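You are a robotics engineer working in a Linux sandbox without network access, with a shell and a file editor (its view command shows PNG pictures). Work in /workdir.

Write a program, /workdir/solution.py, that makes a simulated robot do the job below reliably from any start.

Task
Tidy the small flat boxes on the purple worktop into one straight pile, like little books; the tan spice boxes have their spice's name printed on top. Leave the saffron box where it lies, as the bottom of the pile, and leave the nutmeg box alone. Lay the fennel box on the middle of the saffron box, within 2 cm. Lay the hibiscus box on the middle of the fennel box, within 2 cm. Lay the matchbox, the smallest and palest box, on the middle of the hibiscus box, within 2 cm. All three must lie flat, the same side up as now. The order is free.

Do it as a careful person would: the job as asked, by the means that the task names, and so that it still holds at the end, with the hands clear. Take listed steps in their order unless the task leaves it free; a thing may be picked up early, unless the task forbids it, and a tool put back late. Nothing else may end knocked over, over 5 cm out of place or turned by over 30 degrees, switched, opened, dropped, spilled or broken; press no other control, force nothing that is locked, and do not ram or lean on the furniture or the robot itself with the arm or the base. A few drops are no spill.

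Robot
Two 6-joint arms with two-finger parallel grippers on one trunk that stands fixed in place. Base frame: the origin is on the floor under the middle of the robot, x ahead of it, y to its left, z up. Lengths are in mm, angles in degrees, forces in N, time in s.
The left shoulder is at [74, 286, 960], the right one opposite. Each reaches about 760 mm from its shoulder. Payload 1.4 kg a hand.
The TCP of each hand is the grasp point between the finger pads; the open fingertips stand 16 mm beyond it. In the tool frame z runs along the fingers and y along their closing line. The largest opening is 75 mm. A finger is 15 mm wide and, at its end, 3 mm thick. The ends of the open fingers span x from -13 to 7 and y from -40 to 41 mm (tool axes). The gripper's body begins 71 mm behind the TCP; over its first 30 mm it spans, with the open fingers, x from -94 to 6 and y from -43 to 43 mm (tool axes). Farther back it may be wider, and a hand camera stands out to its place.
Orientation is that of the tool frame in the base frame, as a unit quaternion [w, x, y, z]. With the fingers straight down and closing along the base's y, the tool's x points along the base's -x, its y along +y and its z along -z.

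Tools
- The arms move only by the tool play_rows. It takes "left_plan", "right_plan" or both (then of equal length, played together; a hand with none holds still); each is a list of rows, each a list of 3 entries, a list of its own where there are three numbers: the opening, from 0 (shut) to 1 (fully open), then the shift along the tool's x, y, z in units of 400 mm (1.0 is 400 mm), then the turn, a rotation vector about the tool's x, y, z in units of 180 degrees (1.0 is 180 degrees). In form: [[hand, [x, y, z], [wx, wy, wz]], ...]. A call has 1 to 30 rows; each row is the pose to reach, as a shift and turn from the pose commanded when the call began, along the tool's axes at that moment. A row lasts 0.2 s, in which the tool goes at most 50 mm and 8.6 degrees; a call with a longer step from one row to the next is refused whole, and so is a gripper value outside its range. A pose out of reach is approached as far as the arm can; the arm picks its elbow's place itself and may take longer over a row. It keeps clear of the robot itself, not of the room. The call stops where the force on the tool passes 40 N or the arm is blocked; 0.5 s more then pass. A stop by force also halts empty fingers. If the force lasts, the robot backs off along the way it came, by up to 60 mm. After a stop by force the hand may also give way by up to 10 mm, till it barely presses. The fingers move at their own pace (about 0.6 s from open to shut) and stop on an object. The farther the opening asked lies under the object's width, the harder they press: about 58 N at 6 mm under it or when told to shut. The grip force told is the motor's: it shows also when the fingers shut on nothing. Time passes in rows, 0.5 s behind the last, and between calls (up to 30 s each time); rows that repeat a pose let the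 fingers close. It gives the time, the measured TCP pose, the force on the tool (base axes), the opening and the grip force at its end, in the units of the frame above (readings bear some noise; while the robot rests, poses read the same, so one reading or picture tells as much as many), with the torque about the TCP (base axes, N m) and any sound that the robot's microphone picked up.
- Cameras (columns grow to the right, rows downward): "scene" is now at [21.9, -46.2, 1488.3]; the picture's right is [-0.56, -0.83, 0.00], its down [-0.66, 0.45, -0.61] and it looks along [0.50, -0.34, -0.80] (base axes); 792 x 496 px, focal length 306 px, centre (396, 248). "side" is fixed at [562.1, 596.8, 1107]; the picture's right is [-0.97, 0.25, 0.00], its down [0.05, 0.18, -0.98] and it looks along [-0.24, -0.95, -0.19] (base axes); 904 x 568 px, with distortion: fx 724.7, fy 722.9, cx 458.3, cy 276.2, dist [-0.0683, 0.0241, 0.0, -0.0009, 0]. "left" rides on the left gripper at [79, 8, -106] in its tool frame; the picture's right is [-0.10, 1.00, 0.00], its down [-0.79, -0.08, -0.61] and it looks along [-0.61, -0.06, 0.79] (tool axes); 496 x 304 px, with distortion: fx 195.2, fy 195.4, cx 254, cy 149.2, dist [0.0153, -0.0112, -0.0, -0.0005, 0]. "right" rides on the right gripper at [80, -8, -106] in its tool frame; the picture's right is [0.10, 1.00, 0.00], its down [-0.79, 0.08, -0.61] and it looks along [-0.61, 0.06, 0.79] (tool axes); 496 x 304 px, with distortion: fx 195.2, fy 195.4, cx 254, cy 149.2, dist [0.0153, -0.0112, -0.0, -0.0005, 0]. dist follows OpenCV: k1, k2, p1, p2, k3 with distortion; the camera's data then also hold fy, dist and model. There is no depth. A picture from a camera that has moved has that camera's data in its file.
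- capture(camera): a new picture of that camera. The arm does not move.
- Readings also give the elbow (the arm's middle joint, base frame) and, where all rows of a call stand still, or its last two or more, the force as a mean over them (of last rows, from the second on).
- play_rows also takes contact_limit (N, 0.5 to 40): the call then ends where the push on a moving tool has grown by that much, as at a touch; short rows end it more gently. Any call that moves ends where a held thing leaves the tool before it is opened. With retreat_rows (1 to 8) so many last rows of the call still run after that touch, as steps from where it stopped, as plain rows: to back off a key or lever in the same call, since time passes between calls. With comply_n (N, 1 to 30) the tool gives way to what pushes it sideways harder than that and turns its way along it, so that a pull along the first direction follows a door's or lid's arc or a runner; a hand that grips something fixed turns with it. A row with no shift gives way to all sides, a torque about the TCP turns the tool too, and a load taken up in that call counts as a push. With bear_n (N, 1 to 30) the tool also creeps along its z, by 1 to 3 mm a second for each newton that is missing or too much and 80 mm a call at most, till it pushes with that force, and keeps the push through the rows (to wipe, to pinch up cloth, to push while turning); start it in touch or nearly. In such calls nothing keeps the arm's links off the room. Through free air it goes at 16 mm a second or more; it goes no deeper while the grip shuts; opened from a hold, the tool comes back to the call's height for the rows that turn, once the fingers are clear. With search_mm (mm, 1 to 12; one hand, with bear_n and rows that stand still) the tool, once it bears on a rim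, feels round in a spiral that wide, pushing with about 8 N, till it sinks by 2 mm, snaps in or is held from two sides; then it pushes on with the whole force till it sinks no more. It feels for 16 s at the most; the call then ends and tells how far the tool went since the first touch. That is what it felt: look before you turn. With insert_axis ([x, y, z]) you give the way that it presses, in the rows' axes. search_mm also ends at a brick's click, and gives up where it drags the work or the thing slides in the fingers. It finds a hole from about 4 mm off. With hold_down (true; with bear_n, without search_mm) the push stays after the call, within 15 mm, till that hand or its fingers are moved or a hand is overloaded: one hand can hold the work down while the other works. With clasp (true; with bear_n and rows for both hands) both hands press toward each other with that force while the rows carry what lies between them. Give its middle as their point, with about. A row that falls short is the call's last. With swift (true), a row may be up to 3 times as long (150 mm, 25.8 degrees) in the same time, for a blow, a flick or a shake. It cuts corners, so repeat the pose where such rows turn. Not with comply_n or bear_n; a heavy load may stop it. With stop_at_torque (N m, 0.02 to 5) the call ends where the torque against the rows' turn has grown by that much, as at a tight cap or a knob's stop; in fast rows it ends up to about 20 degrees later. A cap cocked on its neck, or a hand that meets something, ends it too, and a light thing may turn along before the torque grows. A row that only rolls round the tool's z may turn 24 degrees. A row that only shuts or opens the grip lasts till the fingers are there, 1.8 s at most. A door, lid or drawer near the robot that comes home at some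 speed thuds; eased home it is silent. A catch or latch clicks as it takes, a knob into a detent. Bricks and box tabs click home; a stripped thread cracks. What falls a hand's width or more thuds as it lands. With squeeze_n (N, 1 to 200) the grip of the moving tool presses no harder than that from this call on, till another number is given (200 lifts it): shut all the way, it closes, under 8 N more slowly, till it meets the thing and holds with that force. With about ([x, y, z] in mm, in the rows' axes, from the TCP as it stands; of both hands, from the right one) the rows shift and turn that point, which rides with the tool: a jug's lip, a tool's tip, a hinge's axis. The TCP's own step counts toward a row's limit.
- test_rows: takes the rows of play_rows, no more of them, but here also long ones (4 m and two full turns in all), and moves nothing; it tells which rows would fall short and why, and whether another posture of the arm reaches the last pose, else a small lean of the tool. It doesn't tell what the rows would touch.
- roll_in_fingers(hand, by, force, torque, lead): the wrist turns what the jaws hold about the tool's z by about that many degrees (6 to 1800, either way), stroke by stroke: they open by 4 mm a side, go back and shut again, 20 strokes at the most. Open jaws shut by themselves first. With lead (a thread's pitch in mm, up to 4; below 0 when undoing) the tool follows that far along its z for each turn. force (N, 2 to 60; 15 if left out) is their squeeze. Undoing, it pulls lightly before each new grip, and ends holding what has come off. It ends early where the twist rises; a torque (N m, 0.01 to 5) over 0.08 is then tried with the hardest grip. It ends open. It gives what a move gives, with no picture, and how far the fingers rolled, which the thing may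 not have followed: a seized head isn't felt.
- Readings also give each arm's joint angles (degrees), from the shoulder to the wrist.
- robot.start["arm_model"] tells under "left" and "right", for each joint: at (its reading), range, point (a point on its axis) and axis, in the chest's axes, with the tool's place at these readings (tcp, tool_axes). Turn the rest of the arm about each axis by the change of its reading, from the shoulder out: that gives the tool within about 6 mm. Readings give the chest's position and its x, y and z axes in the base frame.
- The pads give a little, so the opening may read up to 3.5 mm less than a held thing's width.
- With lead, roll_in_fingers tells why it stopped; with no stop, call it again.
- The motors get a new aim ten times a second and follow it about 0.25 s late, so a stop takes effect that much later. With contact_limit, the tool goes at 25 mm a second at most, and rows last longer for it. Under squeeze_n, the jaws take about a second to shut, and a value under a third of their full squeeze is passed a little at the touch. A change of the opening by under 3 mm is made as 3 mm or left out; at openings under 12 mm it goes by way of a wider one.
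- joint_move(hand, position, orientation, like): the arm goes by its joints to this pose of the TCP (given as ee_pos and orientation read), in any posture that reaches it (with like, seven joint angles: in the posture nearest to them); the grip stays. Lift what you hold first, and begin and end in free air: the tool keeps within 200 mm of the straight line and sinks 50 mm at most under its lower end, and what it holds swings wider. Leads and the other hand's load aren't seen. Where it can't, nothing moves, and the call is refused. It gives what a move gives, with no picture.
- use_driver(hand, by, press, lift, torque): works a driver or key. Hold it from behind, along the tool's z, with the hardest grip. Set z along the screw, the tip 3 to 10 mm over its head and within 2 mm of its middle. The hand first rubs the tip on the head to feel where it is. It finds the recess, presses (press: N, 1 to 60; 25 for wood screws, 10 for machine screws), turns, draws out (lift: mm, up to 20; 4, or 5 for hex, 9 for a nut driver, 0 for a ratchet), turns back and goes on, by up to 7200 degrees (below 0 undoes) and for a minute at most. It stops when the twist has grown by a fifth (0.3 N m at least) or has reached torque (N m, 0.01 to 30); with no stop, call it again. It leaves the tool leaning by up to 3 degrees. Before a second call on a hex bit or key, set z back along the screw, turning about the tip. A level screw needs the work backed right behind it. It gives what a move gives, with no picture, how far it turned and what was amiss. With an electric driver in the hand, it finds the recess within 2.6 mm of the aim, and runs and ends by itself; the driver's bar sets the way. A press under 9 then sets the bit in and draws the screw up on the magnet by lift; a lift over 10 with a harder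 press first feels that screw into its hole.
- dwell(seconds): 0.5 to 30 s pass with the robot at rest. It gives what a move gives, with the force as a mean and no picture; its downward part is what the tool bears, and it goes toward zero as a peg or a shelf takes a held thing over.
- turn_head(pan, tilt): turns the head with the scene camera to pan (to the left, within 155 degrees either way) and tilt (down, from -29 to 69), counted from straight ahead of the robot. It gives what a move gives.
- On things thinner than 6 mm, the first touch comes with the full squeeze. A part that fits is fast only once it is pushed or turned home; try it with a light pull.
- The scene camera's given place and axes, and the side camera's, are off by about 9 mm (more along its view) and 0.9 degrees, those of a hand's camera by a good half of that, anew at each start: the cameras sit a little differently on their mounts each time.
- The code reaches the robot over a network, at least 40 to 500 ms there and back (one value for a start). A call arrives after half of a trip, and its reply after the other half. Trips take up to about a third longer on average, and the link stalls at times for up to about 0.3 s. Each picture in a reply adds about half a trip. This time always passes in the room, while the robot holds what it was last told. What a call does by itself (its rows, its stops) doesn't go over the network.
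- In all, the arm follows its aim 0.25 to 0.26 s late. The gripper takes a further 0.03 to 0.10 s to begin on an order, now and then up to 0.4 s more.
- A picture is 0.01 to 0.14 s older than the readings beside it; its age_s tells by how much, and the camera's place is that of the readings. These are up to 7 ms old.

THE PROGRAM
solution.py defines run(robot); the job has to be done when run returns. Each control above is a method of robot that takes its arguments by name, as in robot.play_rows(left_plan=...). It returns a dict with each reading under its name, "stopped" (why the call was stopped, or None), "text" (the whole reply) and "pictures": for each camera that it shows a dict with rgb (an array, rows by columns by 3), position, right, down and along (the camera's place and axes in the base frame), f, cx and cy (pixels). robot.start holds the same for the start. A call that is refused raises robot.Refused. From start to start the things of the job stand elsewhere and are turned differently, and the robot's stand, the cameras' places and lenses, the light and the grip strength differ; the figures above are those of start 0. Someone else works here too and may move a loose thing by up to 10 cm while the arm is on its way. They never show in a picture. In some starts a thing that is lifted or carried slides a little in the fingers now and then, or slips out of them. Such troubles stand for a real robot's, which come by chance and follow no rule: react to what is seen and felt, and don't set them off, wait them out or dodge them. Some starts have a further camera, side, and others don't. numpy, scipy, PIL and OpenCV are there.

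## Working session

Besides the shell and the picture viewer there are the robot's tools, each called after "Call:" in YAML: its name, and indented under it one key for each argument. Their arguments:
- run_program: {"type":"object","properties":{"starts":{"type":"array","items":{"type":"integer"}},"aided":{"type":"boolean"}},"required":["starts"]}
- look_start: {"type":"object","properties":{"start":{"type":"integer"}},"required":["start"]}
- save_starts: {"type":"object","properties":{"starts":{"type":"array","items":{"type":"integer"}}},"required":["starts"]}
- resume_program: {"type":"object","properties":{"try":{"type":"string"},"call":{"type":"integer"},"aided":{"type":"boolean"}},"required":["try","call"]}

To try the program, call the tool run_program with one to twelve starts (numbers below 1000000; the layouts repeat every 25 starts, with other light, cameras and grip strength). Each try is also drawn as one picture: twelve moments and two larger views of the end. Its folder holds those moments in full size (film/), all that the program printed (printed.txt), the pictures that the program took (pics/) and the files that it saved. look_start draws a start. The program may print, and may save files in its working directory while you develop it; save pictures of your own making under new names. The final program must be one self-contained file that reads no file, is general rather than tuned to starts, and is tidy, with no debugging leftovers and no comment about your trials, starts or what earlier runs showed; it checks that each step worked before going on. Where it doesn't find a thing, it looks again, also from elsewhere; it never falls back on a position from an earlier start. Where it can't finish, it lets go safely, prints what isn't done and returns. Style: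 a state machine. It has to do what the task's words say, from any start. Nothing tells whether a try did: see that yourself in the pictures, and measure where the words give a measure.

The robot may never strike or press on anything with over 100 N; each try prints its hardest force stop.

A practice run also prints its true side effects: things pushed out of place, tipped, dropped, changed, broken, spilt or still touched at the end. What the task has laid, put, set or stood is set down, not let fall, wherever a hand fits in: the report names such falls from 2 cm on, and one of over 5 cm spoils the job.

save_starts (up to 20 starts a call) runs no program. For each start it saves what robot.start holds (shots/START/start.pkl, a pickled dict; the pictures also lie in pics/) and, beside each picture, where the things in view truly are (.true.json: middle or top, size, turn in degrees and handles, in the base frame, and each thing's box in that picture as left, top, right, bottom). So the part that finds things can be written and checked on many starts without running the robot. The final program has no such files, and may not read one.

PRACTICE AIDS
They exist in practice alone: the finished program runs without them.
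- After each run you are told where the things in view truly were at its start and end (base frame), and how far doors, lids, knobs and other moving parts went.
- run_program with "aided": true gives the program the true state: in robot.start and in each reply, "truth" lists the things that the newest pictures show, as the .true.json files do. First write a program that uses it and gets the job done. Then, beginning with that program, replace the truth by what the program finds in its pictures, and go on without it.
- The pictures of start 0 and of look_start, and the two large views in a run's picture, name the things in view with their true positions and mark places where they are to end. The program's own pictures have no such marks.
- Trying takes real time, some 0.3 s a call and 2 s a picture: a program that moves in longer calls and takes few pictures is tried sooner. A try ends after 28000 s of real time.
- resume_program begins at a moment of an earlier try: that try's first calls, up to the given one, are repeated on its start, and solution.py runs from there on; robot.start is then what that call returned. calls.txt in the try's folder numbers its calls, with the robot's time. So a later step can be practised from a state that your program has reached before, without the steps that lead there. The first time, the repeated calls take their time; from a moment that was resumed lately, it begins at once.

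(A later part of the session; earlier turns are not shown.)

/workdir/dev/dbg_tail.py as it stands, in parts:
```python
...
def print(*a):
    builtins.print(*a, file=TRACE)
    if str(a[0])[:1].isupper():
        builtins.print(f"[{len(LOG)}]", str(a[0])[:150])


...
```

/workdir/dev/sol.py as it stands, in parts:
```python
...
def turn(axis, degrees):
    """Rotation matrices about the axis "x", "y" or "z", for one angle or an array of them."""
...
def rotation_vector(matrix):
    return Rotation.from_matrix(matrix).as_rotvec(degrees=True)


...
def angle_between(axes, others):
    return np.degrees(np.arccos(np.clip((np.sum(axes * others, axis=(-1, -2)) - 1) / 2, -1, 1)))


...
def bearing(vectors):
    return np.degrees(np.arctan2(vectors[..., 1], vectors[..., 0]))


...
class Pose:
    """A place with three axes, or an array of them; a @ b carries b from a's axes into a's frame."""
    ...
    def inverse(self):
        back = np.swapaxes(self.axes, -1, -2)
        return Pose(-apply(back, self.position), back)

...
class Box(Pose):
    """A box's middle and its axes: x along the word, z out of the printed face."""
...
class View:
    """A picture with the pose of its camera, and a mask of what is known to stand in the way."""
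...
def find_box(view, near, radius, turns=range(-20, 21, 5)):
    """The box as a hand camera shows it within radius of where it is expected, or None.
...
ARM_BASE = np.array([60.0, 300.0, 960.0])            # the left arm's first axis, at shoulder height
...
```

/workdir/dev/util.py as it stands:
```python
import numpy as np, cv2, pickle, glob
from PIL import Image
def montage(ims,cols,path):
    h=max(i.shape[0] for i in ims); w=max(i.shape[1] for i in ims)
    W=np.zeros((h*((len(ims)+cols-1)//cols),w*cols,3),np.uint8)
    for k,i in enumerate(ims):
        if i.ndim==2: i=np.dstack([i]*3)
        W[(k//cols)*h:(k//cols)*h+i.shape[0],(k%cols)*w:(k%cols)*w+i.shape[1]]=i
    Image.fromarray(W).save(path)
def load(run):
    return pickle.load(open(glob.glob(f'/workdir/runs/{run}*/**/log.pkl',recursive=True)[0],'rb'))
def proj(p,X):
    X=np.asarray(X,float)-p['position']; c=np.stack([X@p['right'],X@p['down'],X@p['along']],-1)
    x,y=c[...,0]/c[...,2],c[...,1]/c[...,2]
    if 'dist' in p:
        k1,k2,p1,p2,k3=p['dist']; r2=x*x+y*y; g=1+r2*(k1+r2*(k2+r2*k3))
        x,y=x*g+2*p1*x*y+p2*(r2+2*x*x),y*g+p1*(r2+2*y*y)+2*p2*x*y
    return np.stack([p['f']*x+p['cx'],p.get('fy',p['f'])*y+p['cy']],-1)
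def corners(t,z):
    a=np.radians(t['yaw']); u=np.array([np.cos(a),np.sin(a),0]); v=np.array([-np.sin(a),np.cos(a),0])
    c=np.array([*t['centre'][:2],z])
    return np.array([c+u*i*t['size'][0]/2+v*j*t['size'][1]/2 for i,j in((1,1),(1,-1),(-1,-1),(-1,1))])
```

```bash
cd /workdir; grep -n "" runs/010_start5/trace.txt | cut -c1-230 | sed -n '125,230p'
```

```text
125:== approach t=111.3
126:     73 t118 r n17 hand [ 454.3 -177.8  907.2] [43.4 20.2 -0.2] lag [-0.2 -1.9  5.5] [ 0.  -0.6 -0.4] m [ 16.4 176.6] w 75.0 F [1.3, -0.2, 1.3] 
127:      find matc pic 73 score 0.92 rim 1.00 in tool [11.  -9.8 77. ] vs expected [-9.6 -4.4 -0.7] yaw -0.2 tilt 1.0
128:      corr [7.4 1.  5.6] [ 2.3 -3.4 -4.6] hand [ 444.2 -175.4  907.9] [43.4 21.   0.5] mount [-1.2  5.7  2.5]
129:  PLAN matchbox right cost 1.8 w 53.0 pick [ 457.1 -175.8  845.7] [43.8 20.   0. ] in box [ 0.   8.2 13.7] [-90.  20.   0.] -> hibiscus box [ 546.  -152.5  880. ] 96
130:== grip t=118.0
131:     75 t121 r n 1 hand [ 444.4 -175.2  907.4] [43.6 21.   0.5] lag [-0.3 -1.9  5.1] [ 0.  -0.6 -0.3] m [ 79.1 176.6] w 67.8 F [-0.4, -0.8, 1.4] 
132:     76 t122 r n 3 hand [ 453.3 -174.1  877.3] [44.  19.5  0.9] lag [-4.1 -0.3  1.7] [ 0.2  0.4 -0.2] m [ 80.8 175.3] w 67.8 F [-3.7, -1.5, 0.7] 
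133:     77 t123 r n 3 hand [ 461.9 -173.4  868.7] [44.1 20.6 -0.4] lag [0.6 2.1 6.7] [ 0.4 -0.3  0.1] m [ 87.3 174.8] w 67.8 F [-0.6, 0.1, 2.1] 
134:      find matc pic 77 score 0.93 rim 1.00 in tool [10.2  0.7 35.3] vs expected [-1.1  0.9 -0.1] yaw -0.3 tilt 0.2
135:      corr [7.3 2.4 5.7] [ 2.2 -3.2 -4.3] hand [ 461.4 -172.4  868.7] [44.4 20.4 -0.3] mount [-1.2  5.7  2.5]
136:     79 t124 r n 2 hand [ 457.3 -175.2  860.4] [44.3 20.  -0.2] lag [0.4 2.3 3.3] [ 0.3 -0.3  0.4] m [ 93.8 175.1] w 67.8 F [1.0, 0.8, 1.3] 
137:      find matc pic 79 score 0.91 rim 1.00 in tool [ 2.3 -0.1 29.2] vs expected [-0.2 -0.1  0.2] yaw 0.0 tilt 0.1
138:      corr [7.1 2.5 5.5] [ 2.1 -3.2 -4.3] hand [ 457.3 -175.4  860.2] [44.1 19.9 -0.2] mount [-1.2  5.7  2.5]
139:     81 t126 r n 3 hand [ 457.2 -175.5  848.3] [44.1 20.1 -0.4] lag [0.7 2.3 5.9] [ 0.1 -0.7  0.5] m [ 96.2 175.4] w 67.8 F [0.1, 0.8, 2.0] 
140:      find matc pic 81 score 0.92 rim 1.00 in tool [-2.1  0.6 18.3] vs expected [ 0.5  0.2 -0.2] yaw -0.0 tilt 0.1
141:      corr [7.6 2.3 5.7] [ 2.1 -3.  -4.3] hand [ 457.4 -176.3  848.5] [44.  20.1 -0.2] mount [-1.2  5.7  2.5]
142:     83 t127 r n 1 hand [ 458.  -176.2  845.9] [44.  20.2 -0.2] lag [1.3 1.4 6.1] [ 0.2 -0.9  0.6] m [101.3 176.1] w 67.8 F [-0.1, -0.1, 1.6] 
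143:      find matc pic 83 score 0.91 rim 0.99 in tool [-3.   1.3 16. ] vs expected [ 0.3 -0.2 -0. ] yaw 0.3 tilt 0.2
144:      corr [7.6 2.  5.8] [ 1.9 -3.1 -4.6] hand [ 457.9 -176.7  846. ] [43.5 20.1 -0.4] mount [-1.2  5.7  2.5]
145:      TRUTH matchbox [453.0, -168.0, 832.0] -> [455.0, -170.0, 832.0] yaw 134.0 tilt 0
146:     85 t129 r n 1 hand [ 458.3 -177.4  843.9] [43.4 19.8 -0.4] lag [1.6 0.5 4. ] [-0.1 -0.8  0.2] m [101.3 176.1] w 52.5 F [2.9, 1.2, 1.6] 
147:== lift t=128.9
148:     86 t130 r n 3 hand [ 453.7 -178.   862.3] [43.4 18.4  0.6] lag [-3.  -0.1 -7.6] [-0.4  1.   0.2] m [ 89.4 176.1] w 52.5 F [-0.6, -0.6, -3.0] 
149:     87 t131 r n 3 hand [ 457.7 -177.8  874.4] [43.2 19.8 -0.2] lag [-3.6 -0.5 -7.1] [-0.2  1.2  0. ] m [ 89.1 175.8] w 52.5 F [1.6, 0.5, -1.0] 
150:      find matc pic 87 score 0.87 rim 0.90 in tool [-4.5 -0.3 14.2] vs expected [-2.4 -0.6  0. ] yaw -1.7 tilt 1.6
151:== carry t=131.2
152:     89 t135 r n11 hand [ 579.2 -219.   920.7] [ 7.9 20.   1.5] lag [-1.9  2.6 -0.3] [0.3 0.6 0.5] m [  6.  175.8] w 52.5 F [-4.5, -0.1, -0.7] 
153:== aim t=134.6
154:      find matc pic 89 score 0.91 rim 0.60 in tool [-5.  -0.2 14.4] vs expected [ 0.1 -0.6 -0.1] yaw 1.2 tilt 1.5
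155:      find hibi pic 89 score 0.99 rim 0.79 in tool [67.4 69.5 53.5] vs expected [  0.5  20.9 -15.6] yaw -0.7 tilt 4.9
156:      TRUTH hibiscus box [532.0, -150.0, 865.0] -> [509.0, -120.0, 865.0] yaw 95.0 tilt 0
157:     91 t138 r n 7 hand [ 520.7 -160.6  897. ] [ 4.9 13.6 -0.9] lag [ 0.6 -3.5 -2.3] [-0.3  0.1 -0. ] m [  7.2 220.6] w 52.5 F [-6.1, -3.1, -3.2] 
158:== set_down t=137.8
159:      find matc pic 91 score 0.88 rim 0.79 in tool [-5.  -0.1 14.8] vs expected [ 0.1 -0.1 -0.3] yaw 1.0 tilt 0.8
160:      find hibi pic 91 NONE r=15
161:     93 t140 r n 2 hand [ 518.7 -151.7  896.4] [ 4.8 14.1 -0.4] lag [ 0.9 -0.9  2.4] [0.3 0.  0.4] m [ 29.3 218. ] w 52.5 F [9.7, 3.6, 3.9] 
162:     94 t141 r n 2 hand [ 519.1 -151.9  895.2] [ 4.2 14.8 -0.9] lag [ 1.9  1.5 10.1] [ 0.5 -0.9  0.3] m [ 32.5 217.4] w 52.5 F [4.9, 2.4, 4.4] 
163:     95 t142 r n 2 hand [ 519.9 -152.8  894.3] [ 4.2 15.1 -0.9] lag [ 3.8  3.  18.9] [ 0.7 -2.1  0.2] m [ 34.9 217.7] w 52.5 F [-2.7, -0.9, 5.4] 
164:      TRUTH hibiscus box [510.0, -120.0, 864.0] -> [512.0, -119.0, 864.0] yaw 95.0 tilt 0
165:     96 t144 r n 2 hand [ 520.5 -153.1  891.9] [ 4.2 15.9 -0.6] lag [ 5.7  3.8 26.5] [ 1.1 -2.8  0.3] m [ 37.8 218.1] w 52.5 F [-2.7, -0.3, 7.6] 
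166:     97 t145 r n 3 hand [ 521.3 -152.8  890.9] [ 4.1 16.7 -0.5] lag [ 8.2  5.  35.5] [ 1.3 -3.6  0.2] m [ 41.2 218.2] w 52.5 F [2.9, 0.2, 12.8] 
167:     98 t148 r n 8 hand [ 522.  -152.4  893.2] [ 4.2 16.9 -0.5] lag [0.7 0.4 1.3] [ 0.1 -0.2  0.1] m [ 39.9 218.2] w 52.5 F [-10.2, -2.3, -2.7] 
168:SET_DOWN: the matchbox meets nothing where it should come to rest
169:== recover t=147.5
170:     99 t149 r n 1 hand [ 521.7 -153.1  893.5] [ 4.2 16.9 -0.5] lag [ 0.4 -0.3  1.6] [ 0.1 -0.2  0.1] m [ 39.9 218.2] w 52.5 F [8.2, 3.8, 1.7] 
171:      TRUTH matchbox [521.0, -150.0, 880.0] -> [520.0, -150.0, 892.0] yaw 94.0 tilt 0
172:    100 t150 r n 2 hand [ 520.6 -153.3  905.9] [ 4.2 16.4 -0.6] lag [-0.7 -0.5 -1. ] [-0.2  0.3  0.1] m [ 34.3 218.2] w 52.5 F [2.5, 1.8, 1.1] 
173:== carry t=150.2
174:    101 t153 r n10 hand [ 456.3 -175.7  875.9] [40.7 21.1 -1. ] lag [0.3 0.3 4.9] [-0.2 -0.3  0. ] m [ 37.4 181.4] w 52.5 F [-0.3, 0.6, 2.2] 
175:== set_down t=152.8
176:      find matc pic 101 score 0.87 rim 0.91 in tool [-4.6 -0.1 13.7] vs expected [-0.   0.7  0.9] yaw -0.5 tilt 2.1
177:    103 t155 r n 4 hand [ 454.5 -175.3  856.1] [41.3 18.7  0.1] lag [-1.7  0.4  2.6] [ 0.2  0.1 -0.2] m [ 95.5 180.3] w 52.5 F [-4.1, -1.4, -0.3] 
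178:    104 t155 r n 1 hand [ 457.5 -175.6  856. ] [41.4 19.2 -0.6] lag [-0.5  0.6  4.2] [ 0.6 -0.3 -0. ] m [ 96.4 180.1] w 52.5 F [-2.4, 0.0, 1.2] 
179:    105 t156 r n 2 hand [ 457.9 -175.4  846.9] [41.4 19.  -0.6] lag [0.8 0.9 5.1] [ 0.4 -0.2 -0. ] m [ 98.4 180.2] w 52.5 F [-0.2, 0.1, 0.9] 
180:    106 t157 r n 1 hand [ 457.1 -175.2  844.4] [41.4 19.1 -0.5] lag [1.1 1.4 6.6] [ 0.5 -0.2 -0. ] m [102.3 180.2] w 52.5 F [0.0, 0.3, 3.4] 
181:    107 t158 r n 1 hand [ 457.2 -175.5  844.2] [41.4 19.1 -0.5] lag [ 1.8  1.5 10.4] [ 0.5 -0.2 -0. ] m [104.  180.2] w 52.5 F [2.3, 0.9, 5.9] 
182:    108 t159 r n 1 hand [ 457.2 -175.2  843.9] [41.4 19.1 -0.6] lag [ 2.5  1.9 14.1] [ 0.4 -0.3 -0. ] m [105.7 180.2] w 52.5 F [2.1, 1.1, 7.6] 
183:    109 t160 r n 4 hand [ 457.4 -175.   844.4] [41.4 19.2 -0.6] lag [ 0.2  0.2 -0.5] [ 0.1 -0.1  0. ] m [100.5 180.2] w 52.5 F [1.3, -0.8, 0.5] 
184:== release t=160.0
185:    110 t161 r n 1 hand [ 457.5 -175.2  844.4] [41.4 19.2 -0.6] lag [ 0.3  0.  -0.5] [ 0.1 -0.1  0. ] m [100.5 180.4] w 68.5 F [-0.4, 0.1, 0.5] 
186:    111 t162 r n 5 hand [ 454.7 -176.3  881.4] [41.5 18.4 -0.1] lag [-2.5 -1.1 -8.5] [-0.1  0.8  0. ] m [ 82.4 180.4] w 68.5 F [-0.5, -0.4, -2.5] 
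187:    112 t164 r n 2 hand [ 458.  -175.9  890.7] [41.4 19.  -0.5] lag [-2.  -1.8 -7.2] [-0.2  1.   0. ] m [ 81.3 180.5] w 68.5 F [-1.0, 0.1, -1.9] 
188:    113 t164 r n 1 hand [ 458.  -175.7  890.9] [41.4 19.1 -0.6] lag [-2.  -1.6 -7. ] [-0.3  0.9  0. ] m [ 81.3 180.5] w 75.0 F [1.7, 0.5, -2.1] 
189:== survey t=164.4
190:    114 t168 r n17 hand [ 253.9 -438.6 1003.8] [-29.6   0.2   0.7] lag [ 1.9 -0.2 -3.2] [0.3 0.5 0.4] m [ 16.5 180.5] w 75.0 F [0.8, -0.4, -1.3] 
191:   fennel box [ 546. -150.  849.] 96.1 False
192:   matchbox [ 464.6 -171.1  832. ] 132.0 0.9
193:   nutmeg box [ 653.5 -150.6  833. ] -89.8 0.89
194:   hibiscus box [ 524.2 -119.7  865. ] 93.6 0.72
195:   saffron box [ 546.  -152.5  833. ] -84.1 False
196:== choose t=169.5
197:  overhang 2.5 offset [-21.9  29.4] true [-23.  29.] support moved [0.1 0.9]
198:The hibiscus box lies 37 mm from the middle of the fennel box.
199:The hibiscus box is laid anew.
200:  PLAN hibiscus box right cost 7.8 w 60.0 pick [ 524.2 -123.8  877.6] [-89.4 -15.    0. ] in box [-4.1  0.2 12.6] [177. -15.   0.] -> SPOT [430.   0. 833.] 120
201:== approach t=169.5
202:    117 t176 r n18 hand [ 522.9 -126.7  938.2] [-89.7 -14.2   0.7] lag [ 0.6 -3.   2.4] [-0.4 -0.4  0.1] m [ 4.  42.2] w 75.0 F [-9.8, -2.6, -1.8] 
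203:      find hibi pic 117 score 0.99 rim 0.99 in tool [-2.8 -4.7 72.4] vs expected [7.5 4.6 2.3] yaw 1.0 tilt 1.8
204:      corr [11.  -3.5  3.9] [ 0.5 -4.2 -5.5] hand [ 526.3 -133.   936.3] [-90.8 -12.8   1.9] mount [-1.3  6.5  2.6]
205:  PLAN hibiscus box right cost 6.4 w 60.0 pick [ 524.2 -125.2  877.7] [-89.4 -20.    0. ] in box [-5.5  0.3 12.7] [177. -20.   0.] -> SPOT [430.   0. 833.] 150
206:== grip t=175.8
207:    119 t178 r n 1 hand [ 526.4 -132.2  936.4] [-90.7 -12.8   1.9] lag [ 0.7 -3.   2.5] [-0.4 -0.4  0.1] m [ 6.7 42.2] w 75.0 F [-2.9, -0.5, 0.0] 
208:    120 t179 r n 3 hand [ 525.3 -122.4  913.7] [-89.5 -20.    0.3] lag [ 1.8 -0.3  3.4] [-0.4 -0.7  0.1] m [ 9.6 43.4] w 75.0 F [-6.2, -0.6, 0.4] 
209:    121 t180 r n 4 hand [ 522.2 -124.2  897.2] [-89.2 -20.1  -0.1] lag [-0.1  0.7  2.9] [-0.3 -0.6  0.3] m [18.1 47.4] w 75.0 F [2.0, 0.6, 0.8] 
210:      find hibi pic 121 score 0.98 rim 0.99 in tool [-7.6  1.4 31.1] vs expected [-1.5  0.8 -0. ] yaw -0.3 tilt 0.8
211:      corr [12.2 -2.   3.9] [ 0.6 -3.5 -5.2] hand [ 523.3 -123.3  896.8] [-89.1 -20.2  -0.8] mount [-1.3  6.5  2.6]
212:    123 t182 r n 4 hand [ 524.2 -124.1  877.8] [-89.3 -20.1  -0.4] lag [-0.3  1.1  2.7] [-0.3 -0.3  0.1] m [25.3 47.8] w 75.0 F [3.6, 0.5, 1.0] 
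213:      find hibi pic 123 score 0.98 rim 0.85 in tool [ 0.7 -0.1 13.7] vs expected [0.2 0.4 0.2] yaw 0.1 tilt 0.4
214:      corr [12.7 -2.2  3.7] [ 0.6 -3.1 -5.3] hand [ 524.5 -125.1  877.6] [-89.5 -20.2  -0.7] mount [-1.3  6.5  2.6]
215:    125 t184 r n 1 hand [ 524.1 -124.7  877. ] [-89.4 -20.2  -0.8] lag [-0.9  0.7  2.1] [-0.2 -0.2  0.1] m [34.5 47.8] w 59.2 F [-0.3, 0.5, 0.2] 
216:== lift t=184.1
217:    126 t186 r n 3 hand [ 522.2 -126.1  896.5] [-89.4 -20.2  -2.2] lag [-2.8 -0.7 -8.4] [-0.3  1.2  0.1] m [22.  47.8] w 59.2 F [-8.9, -0.7, -2.0] 
218:    127 t187 r n 3 hand [ 524.6 -124.7  905.7] [-89.4 -20.3  -0.9] lag [-2.3 -0.7 -9.7] [-0.3  1.3  0.1] m [21.9 47.4] w 59.2 F [7.8, 0.9, -1.1] 
219:      find hibi pic 127 score 0.97 rim 0.61 in tool [ 1.5 -0.2 13.4] vs expected [ 1.1  0.5 -0. ] yaw -1.0 tilt 0.4
220:== carry t=186.7
221:    129 t193 r n25 hand [434.1 -82.5 907.9] [32.3 -1.6 -2.7] lag [-0.4 -0.6 -4.5] [-0.   0.4 -0.1] m [ 4.  48.4] w 59.2 F [10.9, 6.5, 2.2] 
222:    130 t198 r n25 hand [426.3   2.8 878.8] [147.9 -21.4  -1.6] lag [-0.4 -2.2 -0.9] [ 0.1  0.2 -0.1] m [ 4.  33.4] w 59.2 F [-1.0, -3.1, -1.2] 
223:== set_down t=198.4
224:      find hibi pic 130 score 0.96 rim 0.74 in tool [ 1.5 -0.  13.3] vs expected [-0.  -0.2  0.1] yaw 0.0 tilt 1.5
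225:    132 t200 r n 4 hand [425.6   3.8 864.3] [148.2 -21.4  -2.5] lag [-0.2 -1.7  4.1] [ 0.1 -0.1 -0.1] m [63.9 32.8] w 59.2 F [-1.1, -0.5, 0.4] 
226:    133 t202 r n 2 hand [425.8   4.6 854.7] [148.3 -20.9  -2.6] lag [ 1.1 -0.   3.9] [ 0.5 -0.2  0.1] m [73.4 33. ] w 59.2 F [2.7, 4.8, -0.2] 
227:    134 t203 r n 1 hand [424.    4.3 851.4] [148.3 -21.3  -2.1] lag [0.6 1.4 2.5] [ 0.3 -0.3  0.3] m [74.3 33.7] w 59.0 F [-2.4, -3.8, 0.5] 
228:    135 t204 r n 2 hand [425.    3.2 850.9] [148.2 -21.3  -2.3] lag [1.2 1.3 8.5] [ 0.5 -0.4  0.2] m [75.6 33.5] w 59.0 F [0.4, 1.7, 3.2] 
229:    136 t205 r n 2 hand [425.5   2.7 850.1] [148.2 -22.1  -2.2] lag [ 2.1  1.  13.7] [ 0.1 -1.1  0.2] m [78.1 33.5] w 59.0 F [-0.5, 2.8, 6.1] 
230:    137 t206 r n 3 hand [425.3   3.5 851.3] [148.4 -22.3  -2.4] lag [-0.2  0.8  0.2] [ 0.1 -0.3  0.3] m [76.4 33.3] w 59.0 F [3.3, 6.6, 0.4] 
```

```bash
cd /workdir/dev; cat show.py t_err.py; python3 show.py 010_start5 87 89 91; python3 t_err.py 010_start5 | head -60
```

```text
import sys
from util import *
from sol import *
def overlay(L,F,k,z=1.5):
    p=list(L[k][2]['pictures'].values())[0]
    im=cv2.resize(p['rgb'],None,fx=z,fy=z,interpolation=cv2.INTER_CUBIC)
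    for pic,state,name,near,rad,res,cam,clear in F:
        if pic!=k: continue
        v=View(p,Pose(*cam))
        for b,col in ((near,(0,120,255)),(res,(0,255,0))):
            if b is None or (col[1]==120 and res): continue
            B=Box(b[0],b[1],name); u=v.project(B.points(rim_points(v,B)))
            cv2.polylines(im,[np.round(((u+.5)*z-.5)*8).astype(np.int32)],True,col,1,cv2.LINE_AA,3)
    cv2.putText(im,f'{k} {L[k][1]}',(4,im.shape[0]-8),0,.6,(255,255,0),2)
    return im
if __name__=='__main__':
    st,L,F=load(sys.argv[1])
    ks=[int(a) for a in sys.argv[2:]] or [k for k,l in enumerate(L) if l[0]=='capture' and l[1] not in('','survey')]
    z=1.5 if len(ks)<=4 else 1 if len(ks)<=12 else .75
    montage([overlay(L,F,k,z) for k in ks],2 if len(ks)<=4 else 3 if len(ks)<=12 else 4,'/tmp/a.png')
import sys
from util import *
from sol import *
np.set_printoptions(precision=1,suppress=True,linewidth=200)
for run in sys.argv[1:]:
    st,L,F=load(run)
    truth={t['name']:t for t in st['truth'] if 'size' in t}
    J={s:[np.array(st[s+'_joint angles'])] for s in SIDES}; R={}; Fo={}
    last={s:np.zeros(7) for s in SIDES}
    for k,l in enumerate(L):
        for t in l[2].get('truth',[]) or []:
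            if 'size' in t: truth[t['name']]=t
        for s in SIDES:
            if s+'_joint angles' in l[2]:
                j=np.array(l[2][s+'_joint angles']); d=j-J[s][-1]; J[s].append(j)
                last[s]=np.where(np.abs(d)>0.15,d,last[s])
                w,x,y,z=l[2][s+'_orientation']; R[s]=Pose(np.array(l[2][s+'_ee_pos']),Rotation.from_quat([x,y,z,w]).as_matrix()); Fo[s]=np.array(l[2][s+'_contact_force'])
        if l[0]!='capture' or l[3]['camera']=='scene': continue
        s=l[3]['camera']; done=False
        for pic,state,name,near,rad,res,cam,clear in F:
            if pic!=k or not res or name not in truth or done: continue
            t=truth[name]
            if state in('lift','aim','set_down') and rad==25: continue
            B=Pose(np.array(t['centre']),turn('z',t['yaw'])); S=Pose(res[0],upright(res[1]))
            H=B@S.inverse
            if angle_between(H.axes,R[s].axes)>90: H=B@Pose(np.zeros(3),turn('z',180))@S.inverse
            M=R[s]@S
            base=ARM_BASE*[1,SIDES[s],1]; Q=turn('z',bearing(R[s].position-base))
            print(run[4:],k,s[0],f'{state:8}',name[:4],'err rad/tan/z',(H.position-R[s].position)@Q,'rot',rotation_vector(H.axes@R[s].axes.T)@Q,'last',last[s][[0,1,3,4,5,6]],'Ftan %.1f'%(Fo[s]@Q[:,1]),'j',J[s][-1][[0,5,6]].round())
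            done=True
        if k>150: break
start5 7 r approach fenn err rad/tan/z [-6.2 -5.8  1.9] rot [ 2.3 -4.8 -4.6] last [ 33.3  54.5 -54.5  -3.   19.1 -90. ] Ftan -1.4 j [ -2. 109. -95.]
start5 11 r grip     fenn err rad/tan/z [-6.3 -5.6  1.1] rot [ 2.3 -5.  -4.4] last [ 3.5  0.3  3.1 -2.8  6.6  0.2] Ftan -0.4 j [  2. 116. -96.]
start5 13 r grip     fenn err rad/tan/z [-6.6 -5.5  1.3] rot [ 2.3 -5.3 -4.3] last [ 0.2  1.2  2.5 -3.6  0.5  0.2] Ftan 0.0 j [  2. 116. -96.]
start5 20 r aim      saff err rad/tan/z [ 1.5 -4.3  3.3] rot [-0.4 -2.3 -4.9] last [ -5.  -21.9  42.3 -26.5 -25.9  84. ] Ftan -2.6 j [-1. 67. 78.]
start5 39 r approach hibi err rad/tan/z [ 0.1 10.9 -4.6] rot [-0.8 -3.8 -5.7] last [ 82.   47.6 -41.9   1.5   4.7 -37.6] Ftan -0.2 j [ 48.  96. -46.]
start5 43 r grip     hibi err rad/tan/z [-1.1  9.7 -3.4] rot [-0.7 -3.9 -5.5] last [-3.9 -0.2  3.  -3.4 -0.5 -6.3] Ftan -0.2 j [ 44.  93. -52.]
start5 45 r grip     hibi err rad/tan/z [-1.1  9.6 -3.5] rot [-0.6 -4.  -5.4] last [-3.9 -0.2  2.7 -4.  -0.5 -6.3] Ftan 0.1 j [ 44.  93. -52.]
start5 47 r grip     hibi err rad/tan/z [-1.1 10.  -3.3] rot [-0.6 -4.2 -5.4] last [-3.9  0.4  0.2 -4.  -0.3 -6.3] Ftan 0.4 j [ 43.  93. -52.]
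start5 49 r grip     hibi err rad/tan/z [-0.9  9.1 -3.4] rot [-0.6 -4.2 -5.4] last [ 0.2  0.9 -0.7  0.6 -0.3 -6.3] Ftan -0.4 j [ 44.  93. -52.]
start5 56 r aim      fenn err rad/tan/z [ 3.1 -2.   5. ] rot [ 0.4 -3.6 -5. ] last [-17.5 -27.8  42.3 -25.5  -1.5  73.4] Ftan -1.2 j [ 6. 85. 86.]
start5 73 r approach matc err rad/tan/z [-1.9  4.   5.7] rot [ 1.1 -3.9 -5.6] last [ 51.8  24.4  -8.4 -31.2 -11.9 -20.4] Ftan -0.6 j [ 17.  80. -30.]
start5 77 r grip     matc err rad/tan/z [-1.7  4.9  5.6] rot [ 1.1 -3.7 -5.2] last [51.8  0.9  0.7 -3.2  0.5 -0.4] Ftan 0.3 j [ 17.  81. -30.]
start5 79 r grip     matc err rad/tan/z [-1.3  5.1  5.5] rot [ 1.  -3.6 -5.3] last [-0.2  0.9  2.  -1.6  0.5 -0.4] Ftan 0.5 j [ 17.  81. -30.]
start5 81 r grip     matc err rad/tan/z [-1.5  4.6  5.7] rot [ 1.2 -3.5 -5.3] last [-0.2  0.6  2.  -2.9  0.5 -0.4] Ftan 0.7 j [ 17.  81. -30.]
start5 83 r grip     matc err rad/tan/z [-1.3  4.6  5.8] rot [ 0.9 -3.5 -5.6] last [-0.2  0.2  0.3 -0.6  0.5 -0.4] Ftan -0.1 j [ 17.  81. -30.]
start5 89 r aim      hibi err rad/tan/z [ 8.7  3.7 25.1] rot [ 1.7 -8.3 -5. ] last [ -7.9  29.9 -62.1  29.2   7.7  26.6] Ftan 0.6 j [ 9. 89. -4.]
start5 117 r approach hibi err rad/tan/z [-1.1 -3.4  3.9] rot [-1.  -4.2 -4.2] last [ 44.9  50.3 -56.2   5.6 -15.2 105.2] Ftan 1.0 j [11. 77. 97.]
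start5 121 r grip     hibi err rad/tan/z [ 0.2 -2.2  3.5] rot [-0.7 -3.5 -4. ] last [-1.2 -0.8  5.  -3.9 -7.4 -0.2] Ftan -0.2 j [10. 70. 94.]
start5 123 r grip     hibi err rad/tan/z [ 0.5 -2.6  3.7] rot [-0.5 -3.2 -4. ] last [-0.2 -0.2  4.9 -5.2 -7.4  0.2] Ftan -0.9 j [10. 70. 94.]
start5 146 r approach hibi err rad/tan/z [ 4.5  4.4 -1.5] rot [-1.  -3.1 -4.8] last [ 70.9  55.3 -59.4   4.2  -2.2  70.5] Ftan 0.7 j [37. 89. 61.]
start5 149 r approach hibi err rad/tan/z [-3.4  7.7 -1.2] rot [ 0.5 -4.1 -4.1] last [  8.4 -12.6  31.3 -22.4  15.6 -81.9] Ftan 1.8 j [  53.  108. -104.]
start5 153 r grip     hibi err rad/tan/z [-3.7  8.5 -1.2] rot [ 0.6 -4.4 -4. ] last [ 8.4  1.5 -0.2 -1.9  1.8  0.2] Ftan -0.9 j [  53.  109. -103.]
```

View /tmp/a.png

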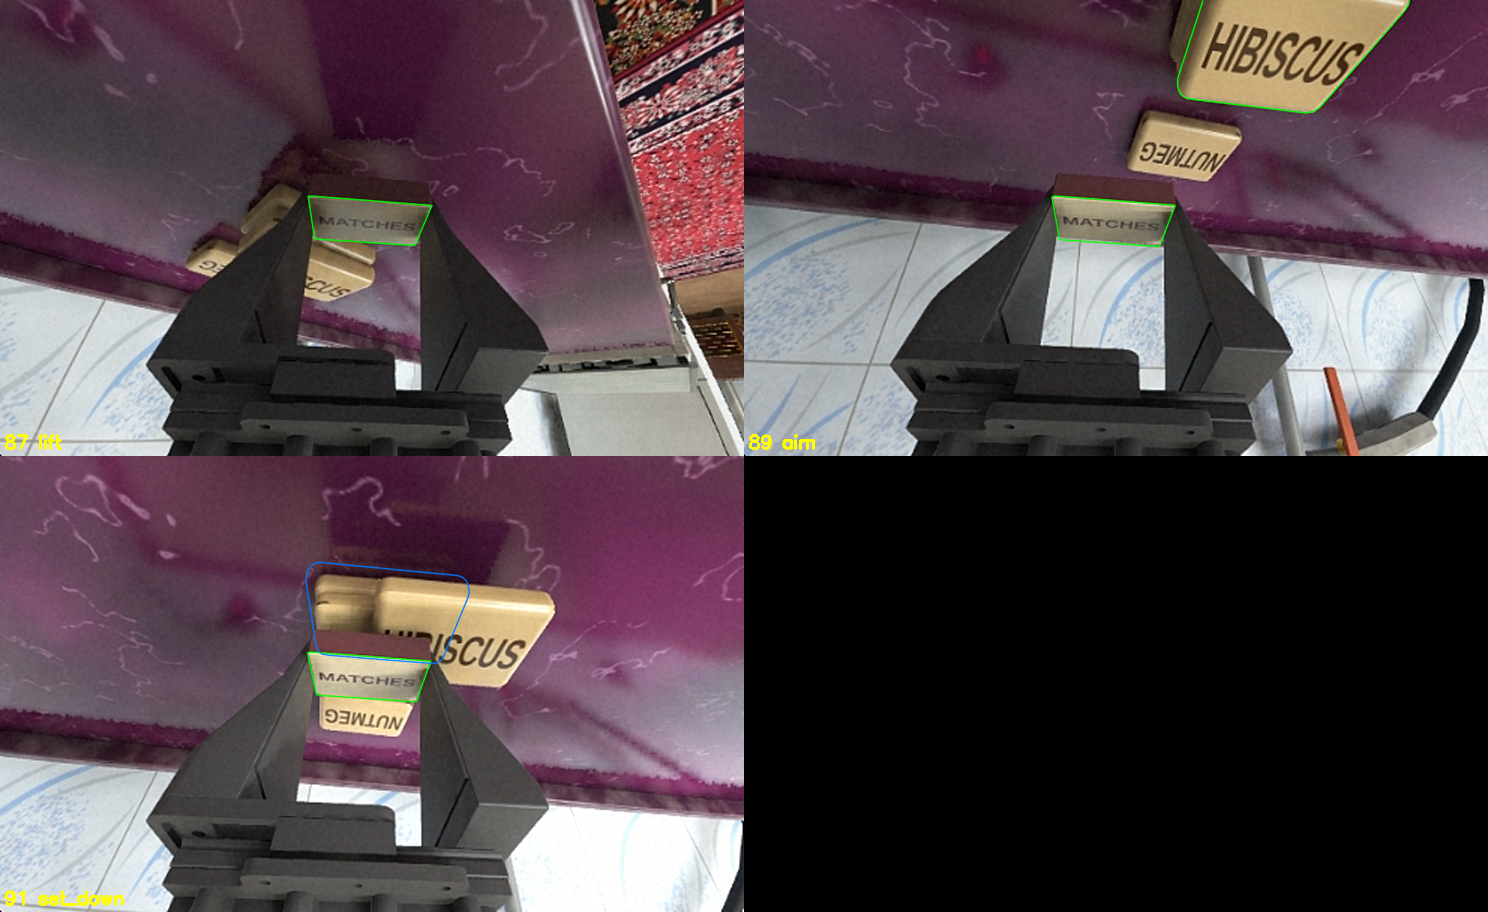

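```bash
cd /workdir/dev; cat > t_x.py <<'E'
from util import *
from sol import *
np.set_printoptions(precision=1,suppress=True,linewidth=200)
st,L,F=load('010_start5')
truth={t['name']:t for t in st['truth'] if 'size' in t}
for k in (87,89,91):
    p=list(L[k][2]['pictures'].values())[0]
    f=[x for x in F if x[0]==k][-1]
    v=View(p,Pose(*f[6]))
    r=L[k-1][2]; s='right'
    w,x,y,z=r[s+'_orientation']; R=Pose(np.array(r[s+'_ee_pos']),Rotation.from_quat([x,y,z,w]).as_matrix())
    t=truth['nutmeg box']; B=Box(np.array(t['centre']),turn('z',t['yaw']),'nutmeg box')
    b=find_box(v,R.inverse@B,45)
    print(k,r['right_joint angles'],R.position,p.get('age_s'), r['right_elbow'])
    if b:
        H=B@b.inverse
        if angle_between(H.axes,R.axes)>90: H=B@Pose(np.zeros(3),turn('z',180))@b.inverse
        Q=turn('z',bearing(R.position-ARM_BASE*[1,-1,1]))
        print(b.score,b.rim,(H.position-R.position)@Q,rotation_vector(H.axes@R.axes.T)@Q)
    for kk in (k-1,k):
        for t in L[kk][2].get('truth',[]) or []:
            if t['name']=='matchbox': print('   truth',kk,t['centre'],t['tilt'], 'by reading',(R@Pose(np.array([-5,0,14.4]),np.eye(3))).position)
E
python3 t_x.py
```

```text
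87 [16.6, 29.0, 0.0, 92.9, 44.4, 81.1, -30.1] [ 450.1 -179.8  868.6] 0.041 [202.0, -257.9, 1190.9]
   truth 86 [453.0, -170.0, 862.0] 0 by reading [ 455.9 -173.1  856.2]
   truth 87 [453.0, -170.0, 862.0] 0 by reading [ 455.9 -173.1  856.2]
89 [8.7, 58.9, 0.0, 30.8, 73.6, 88.8, -3.5] [ 571.6 -221.   914.9] 0.04 [303.0, -263.0, 1095.9]
0.9666076286269172 1.0 [ 9.1  4.9 25.9] [ 1.3 -8.1 -4.8]
   truth 88 [590.0, -215.0, 930.0] 5 by reading [ 580.3 -219.   902.5]
   truth 89 [590.0, -215.0, 930.0] 5 by reading [ 580.3 -219.   902.5]
91 [17.5, 50.1, 0.0, 52.2, 67.7, 93.7, 7.4] [ 513.1 -162.6  891.2] 0.033 [271.9, -232.9, 1129.1]
0.6985807021271306 0.6875 [ 7.3 -0.9 11.8] [ 2.4 -0.4 -4.5]
   truth 90 [520.0, -160.0, 882.0] 6 by reading [ 520.6 -161.9  877.9]
   truth 91 [520.0, -159.0, 882.0] 6 by reading [ 520.6 -161.9  877.9]
```

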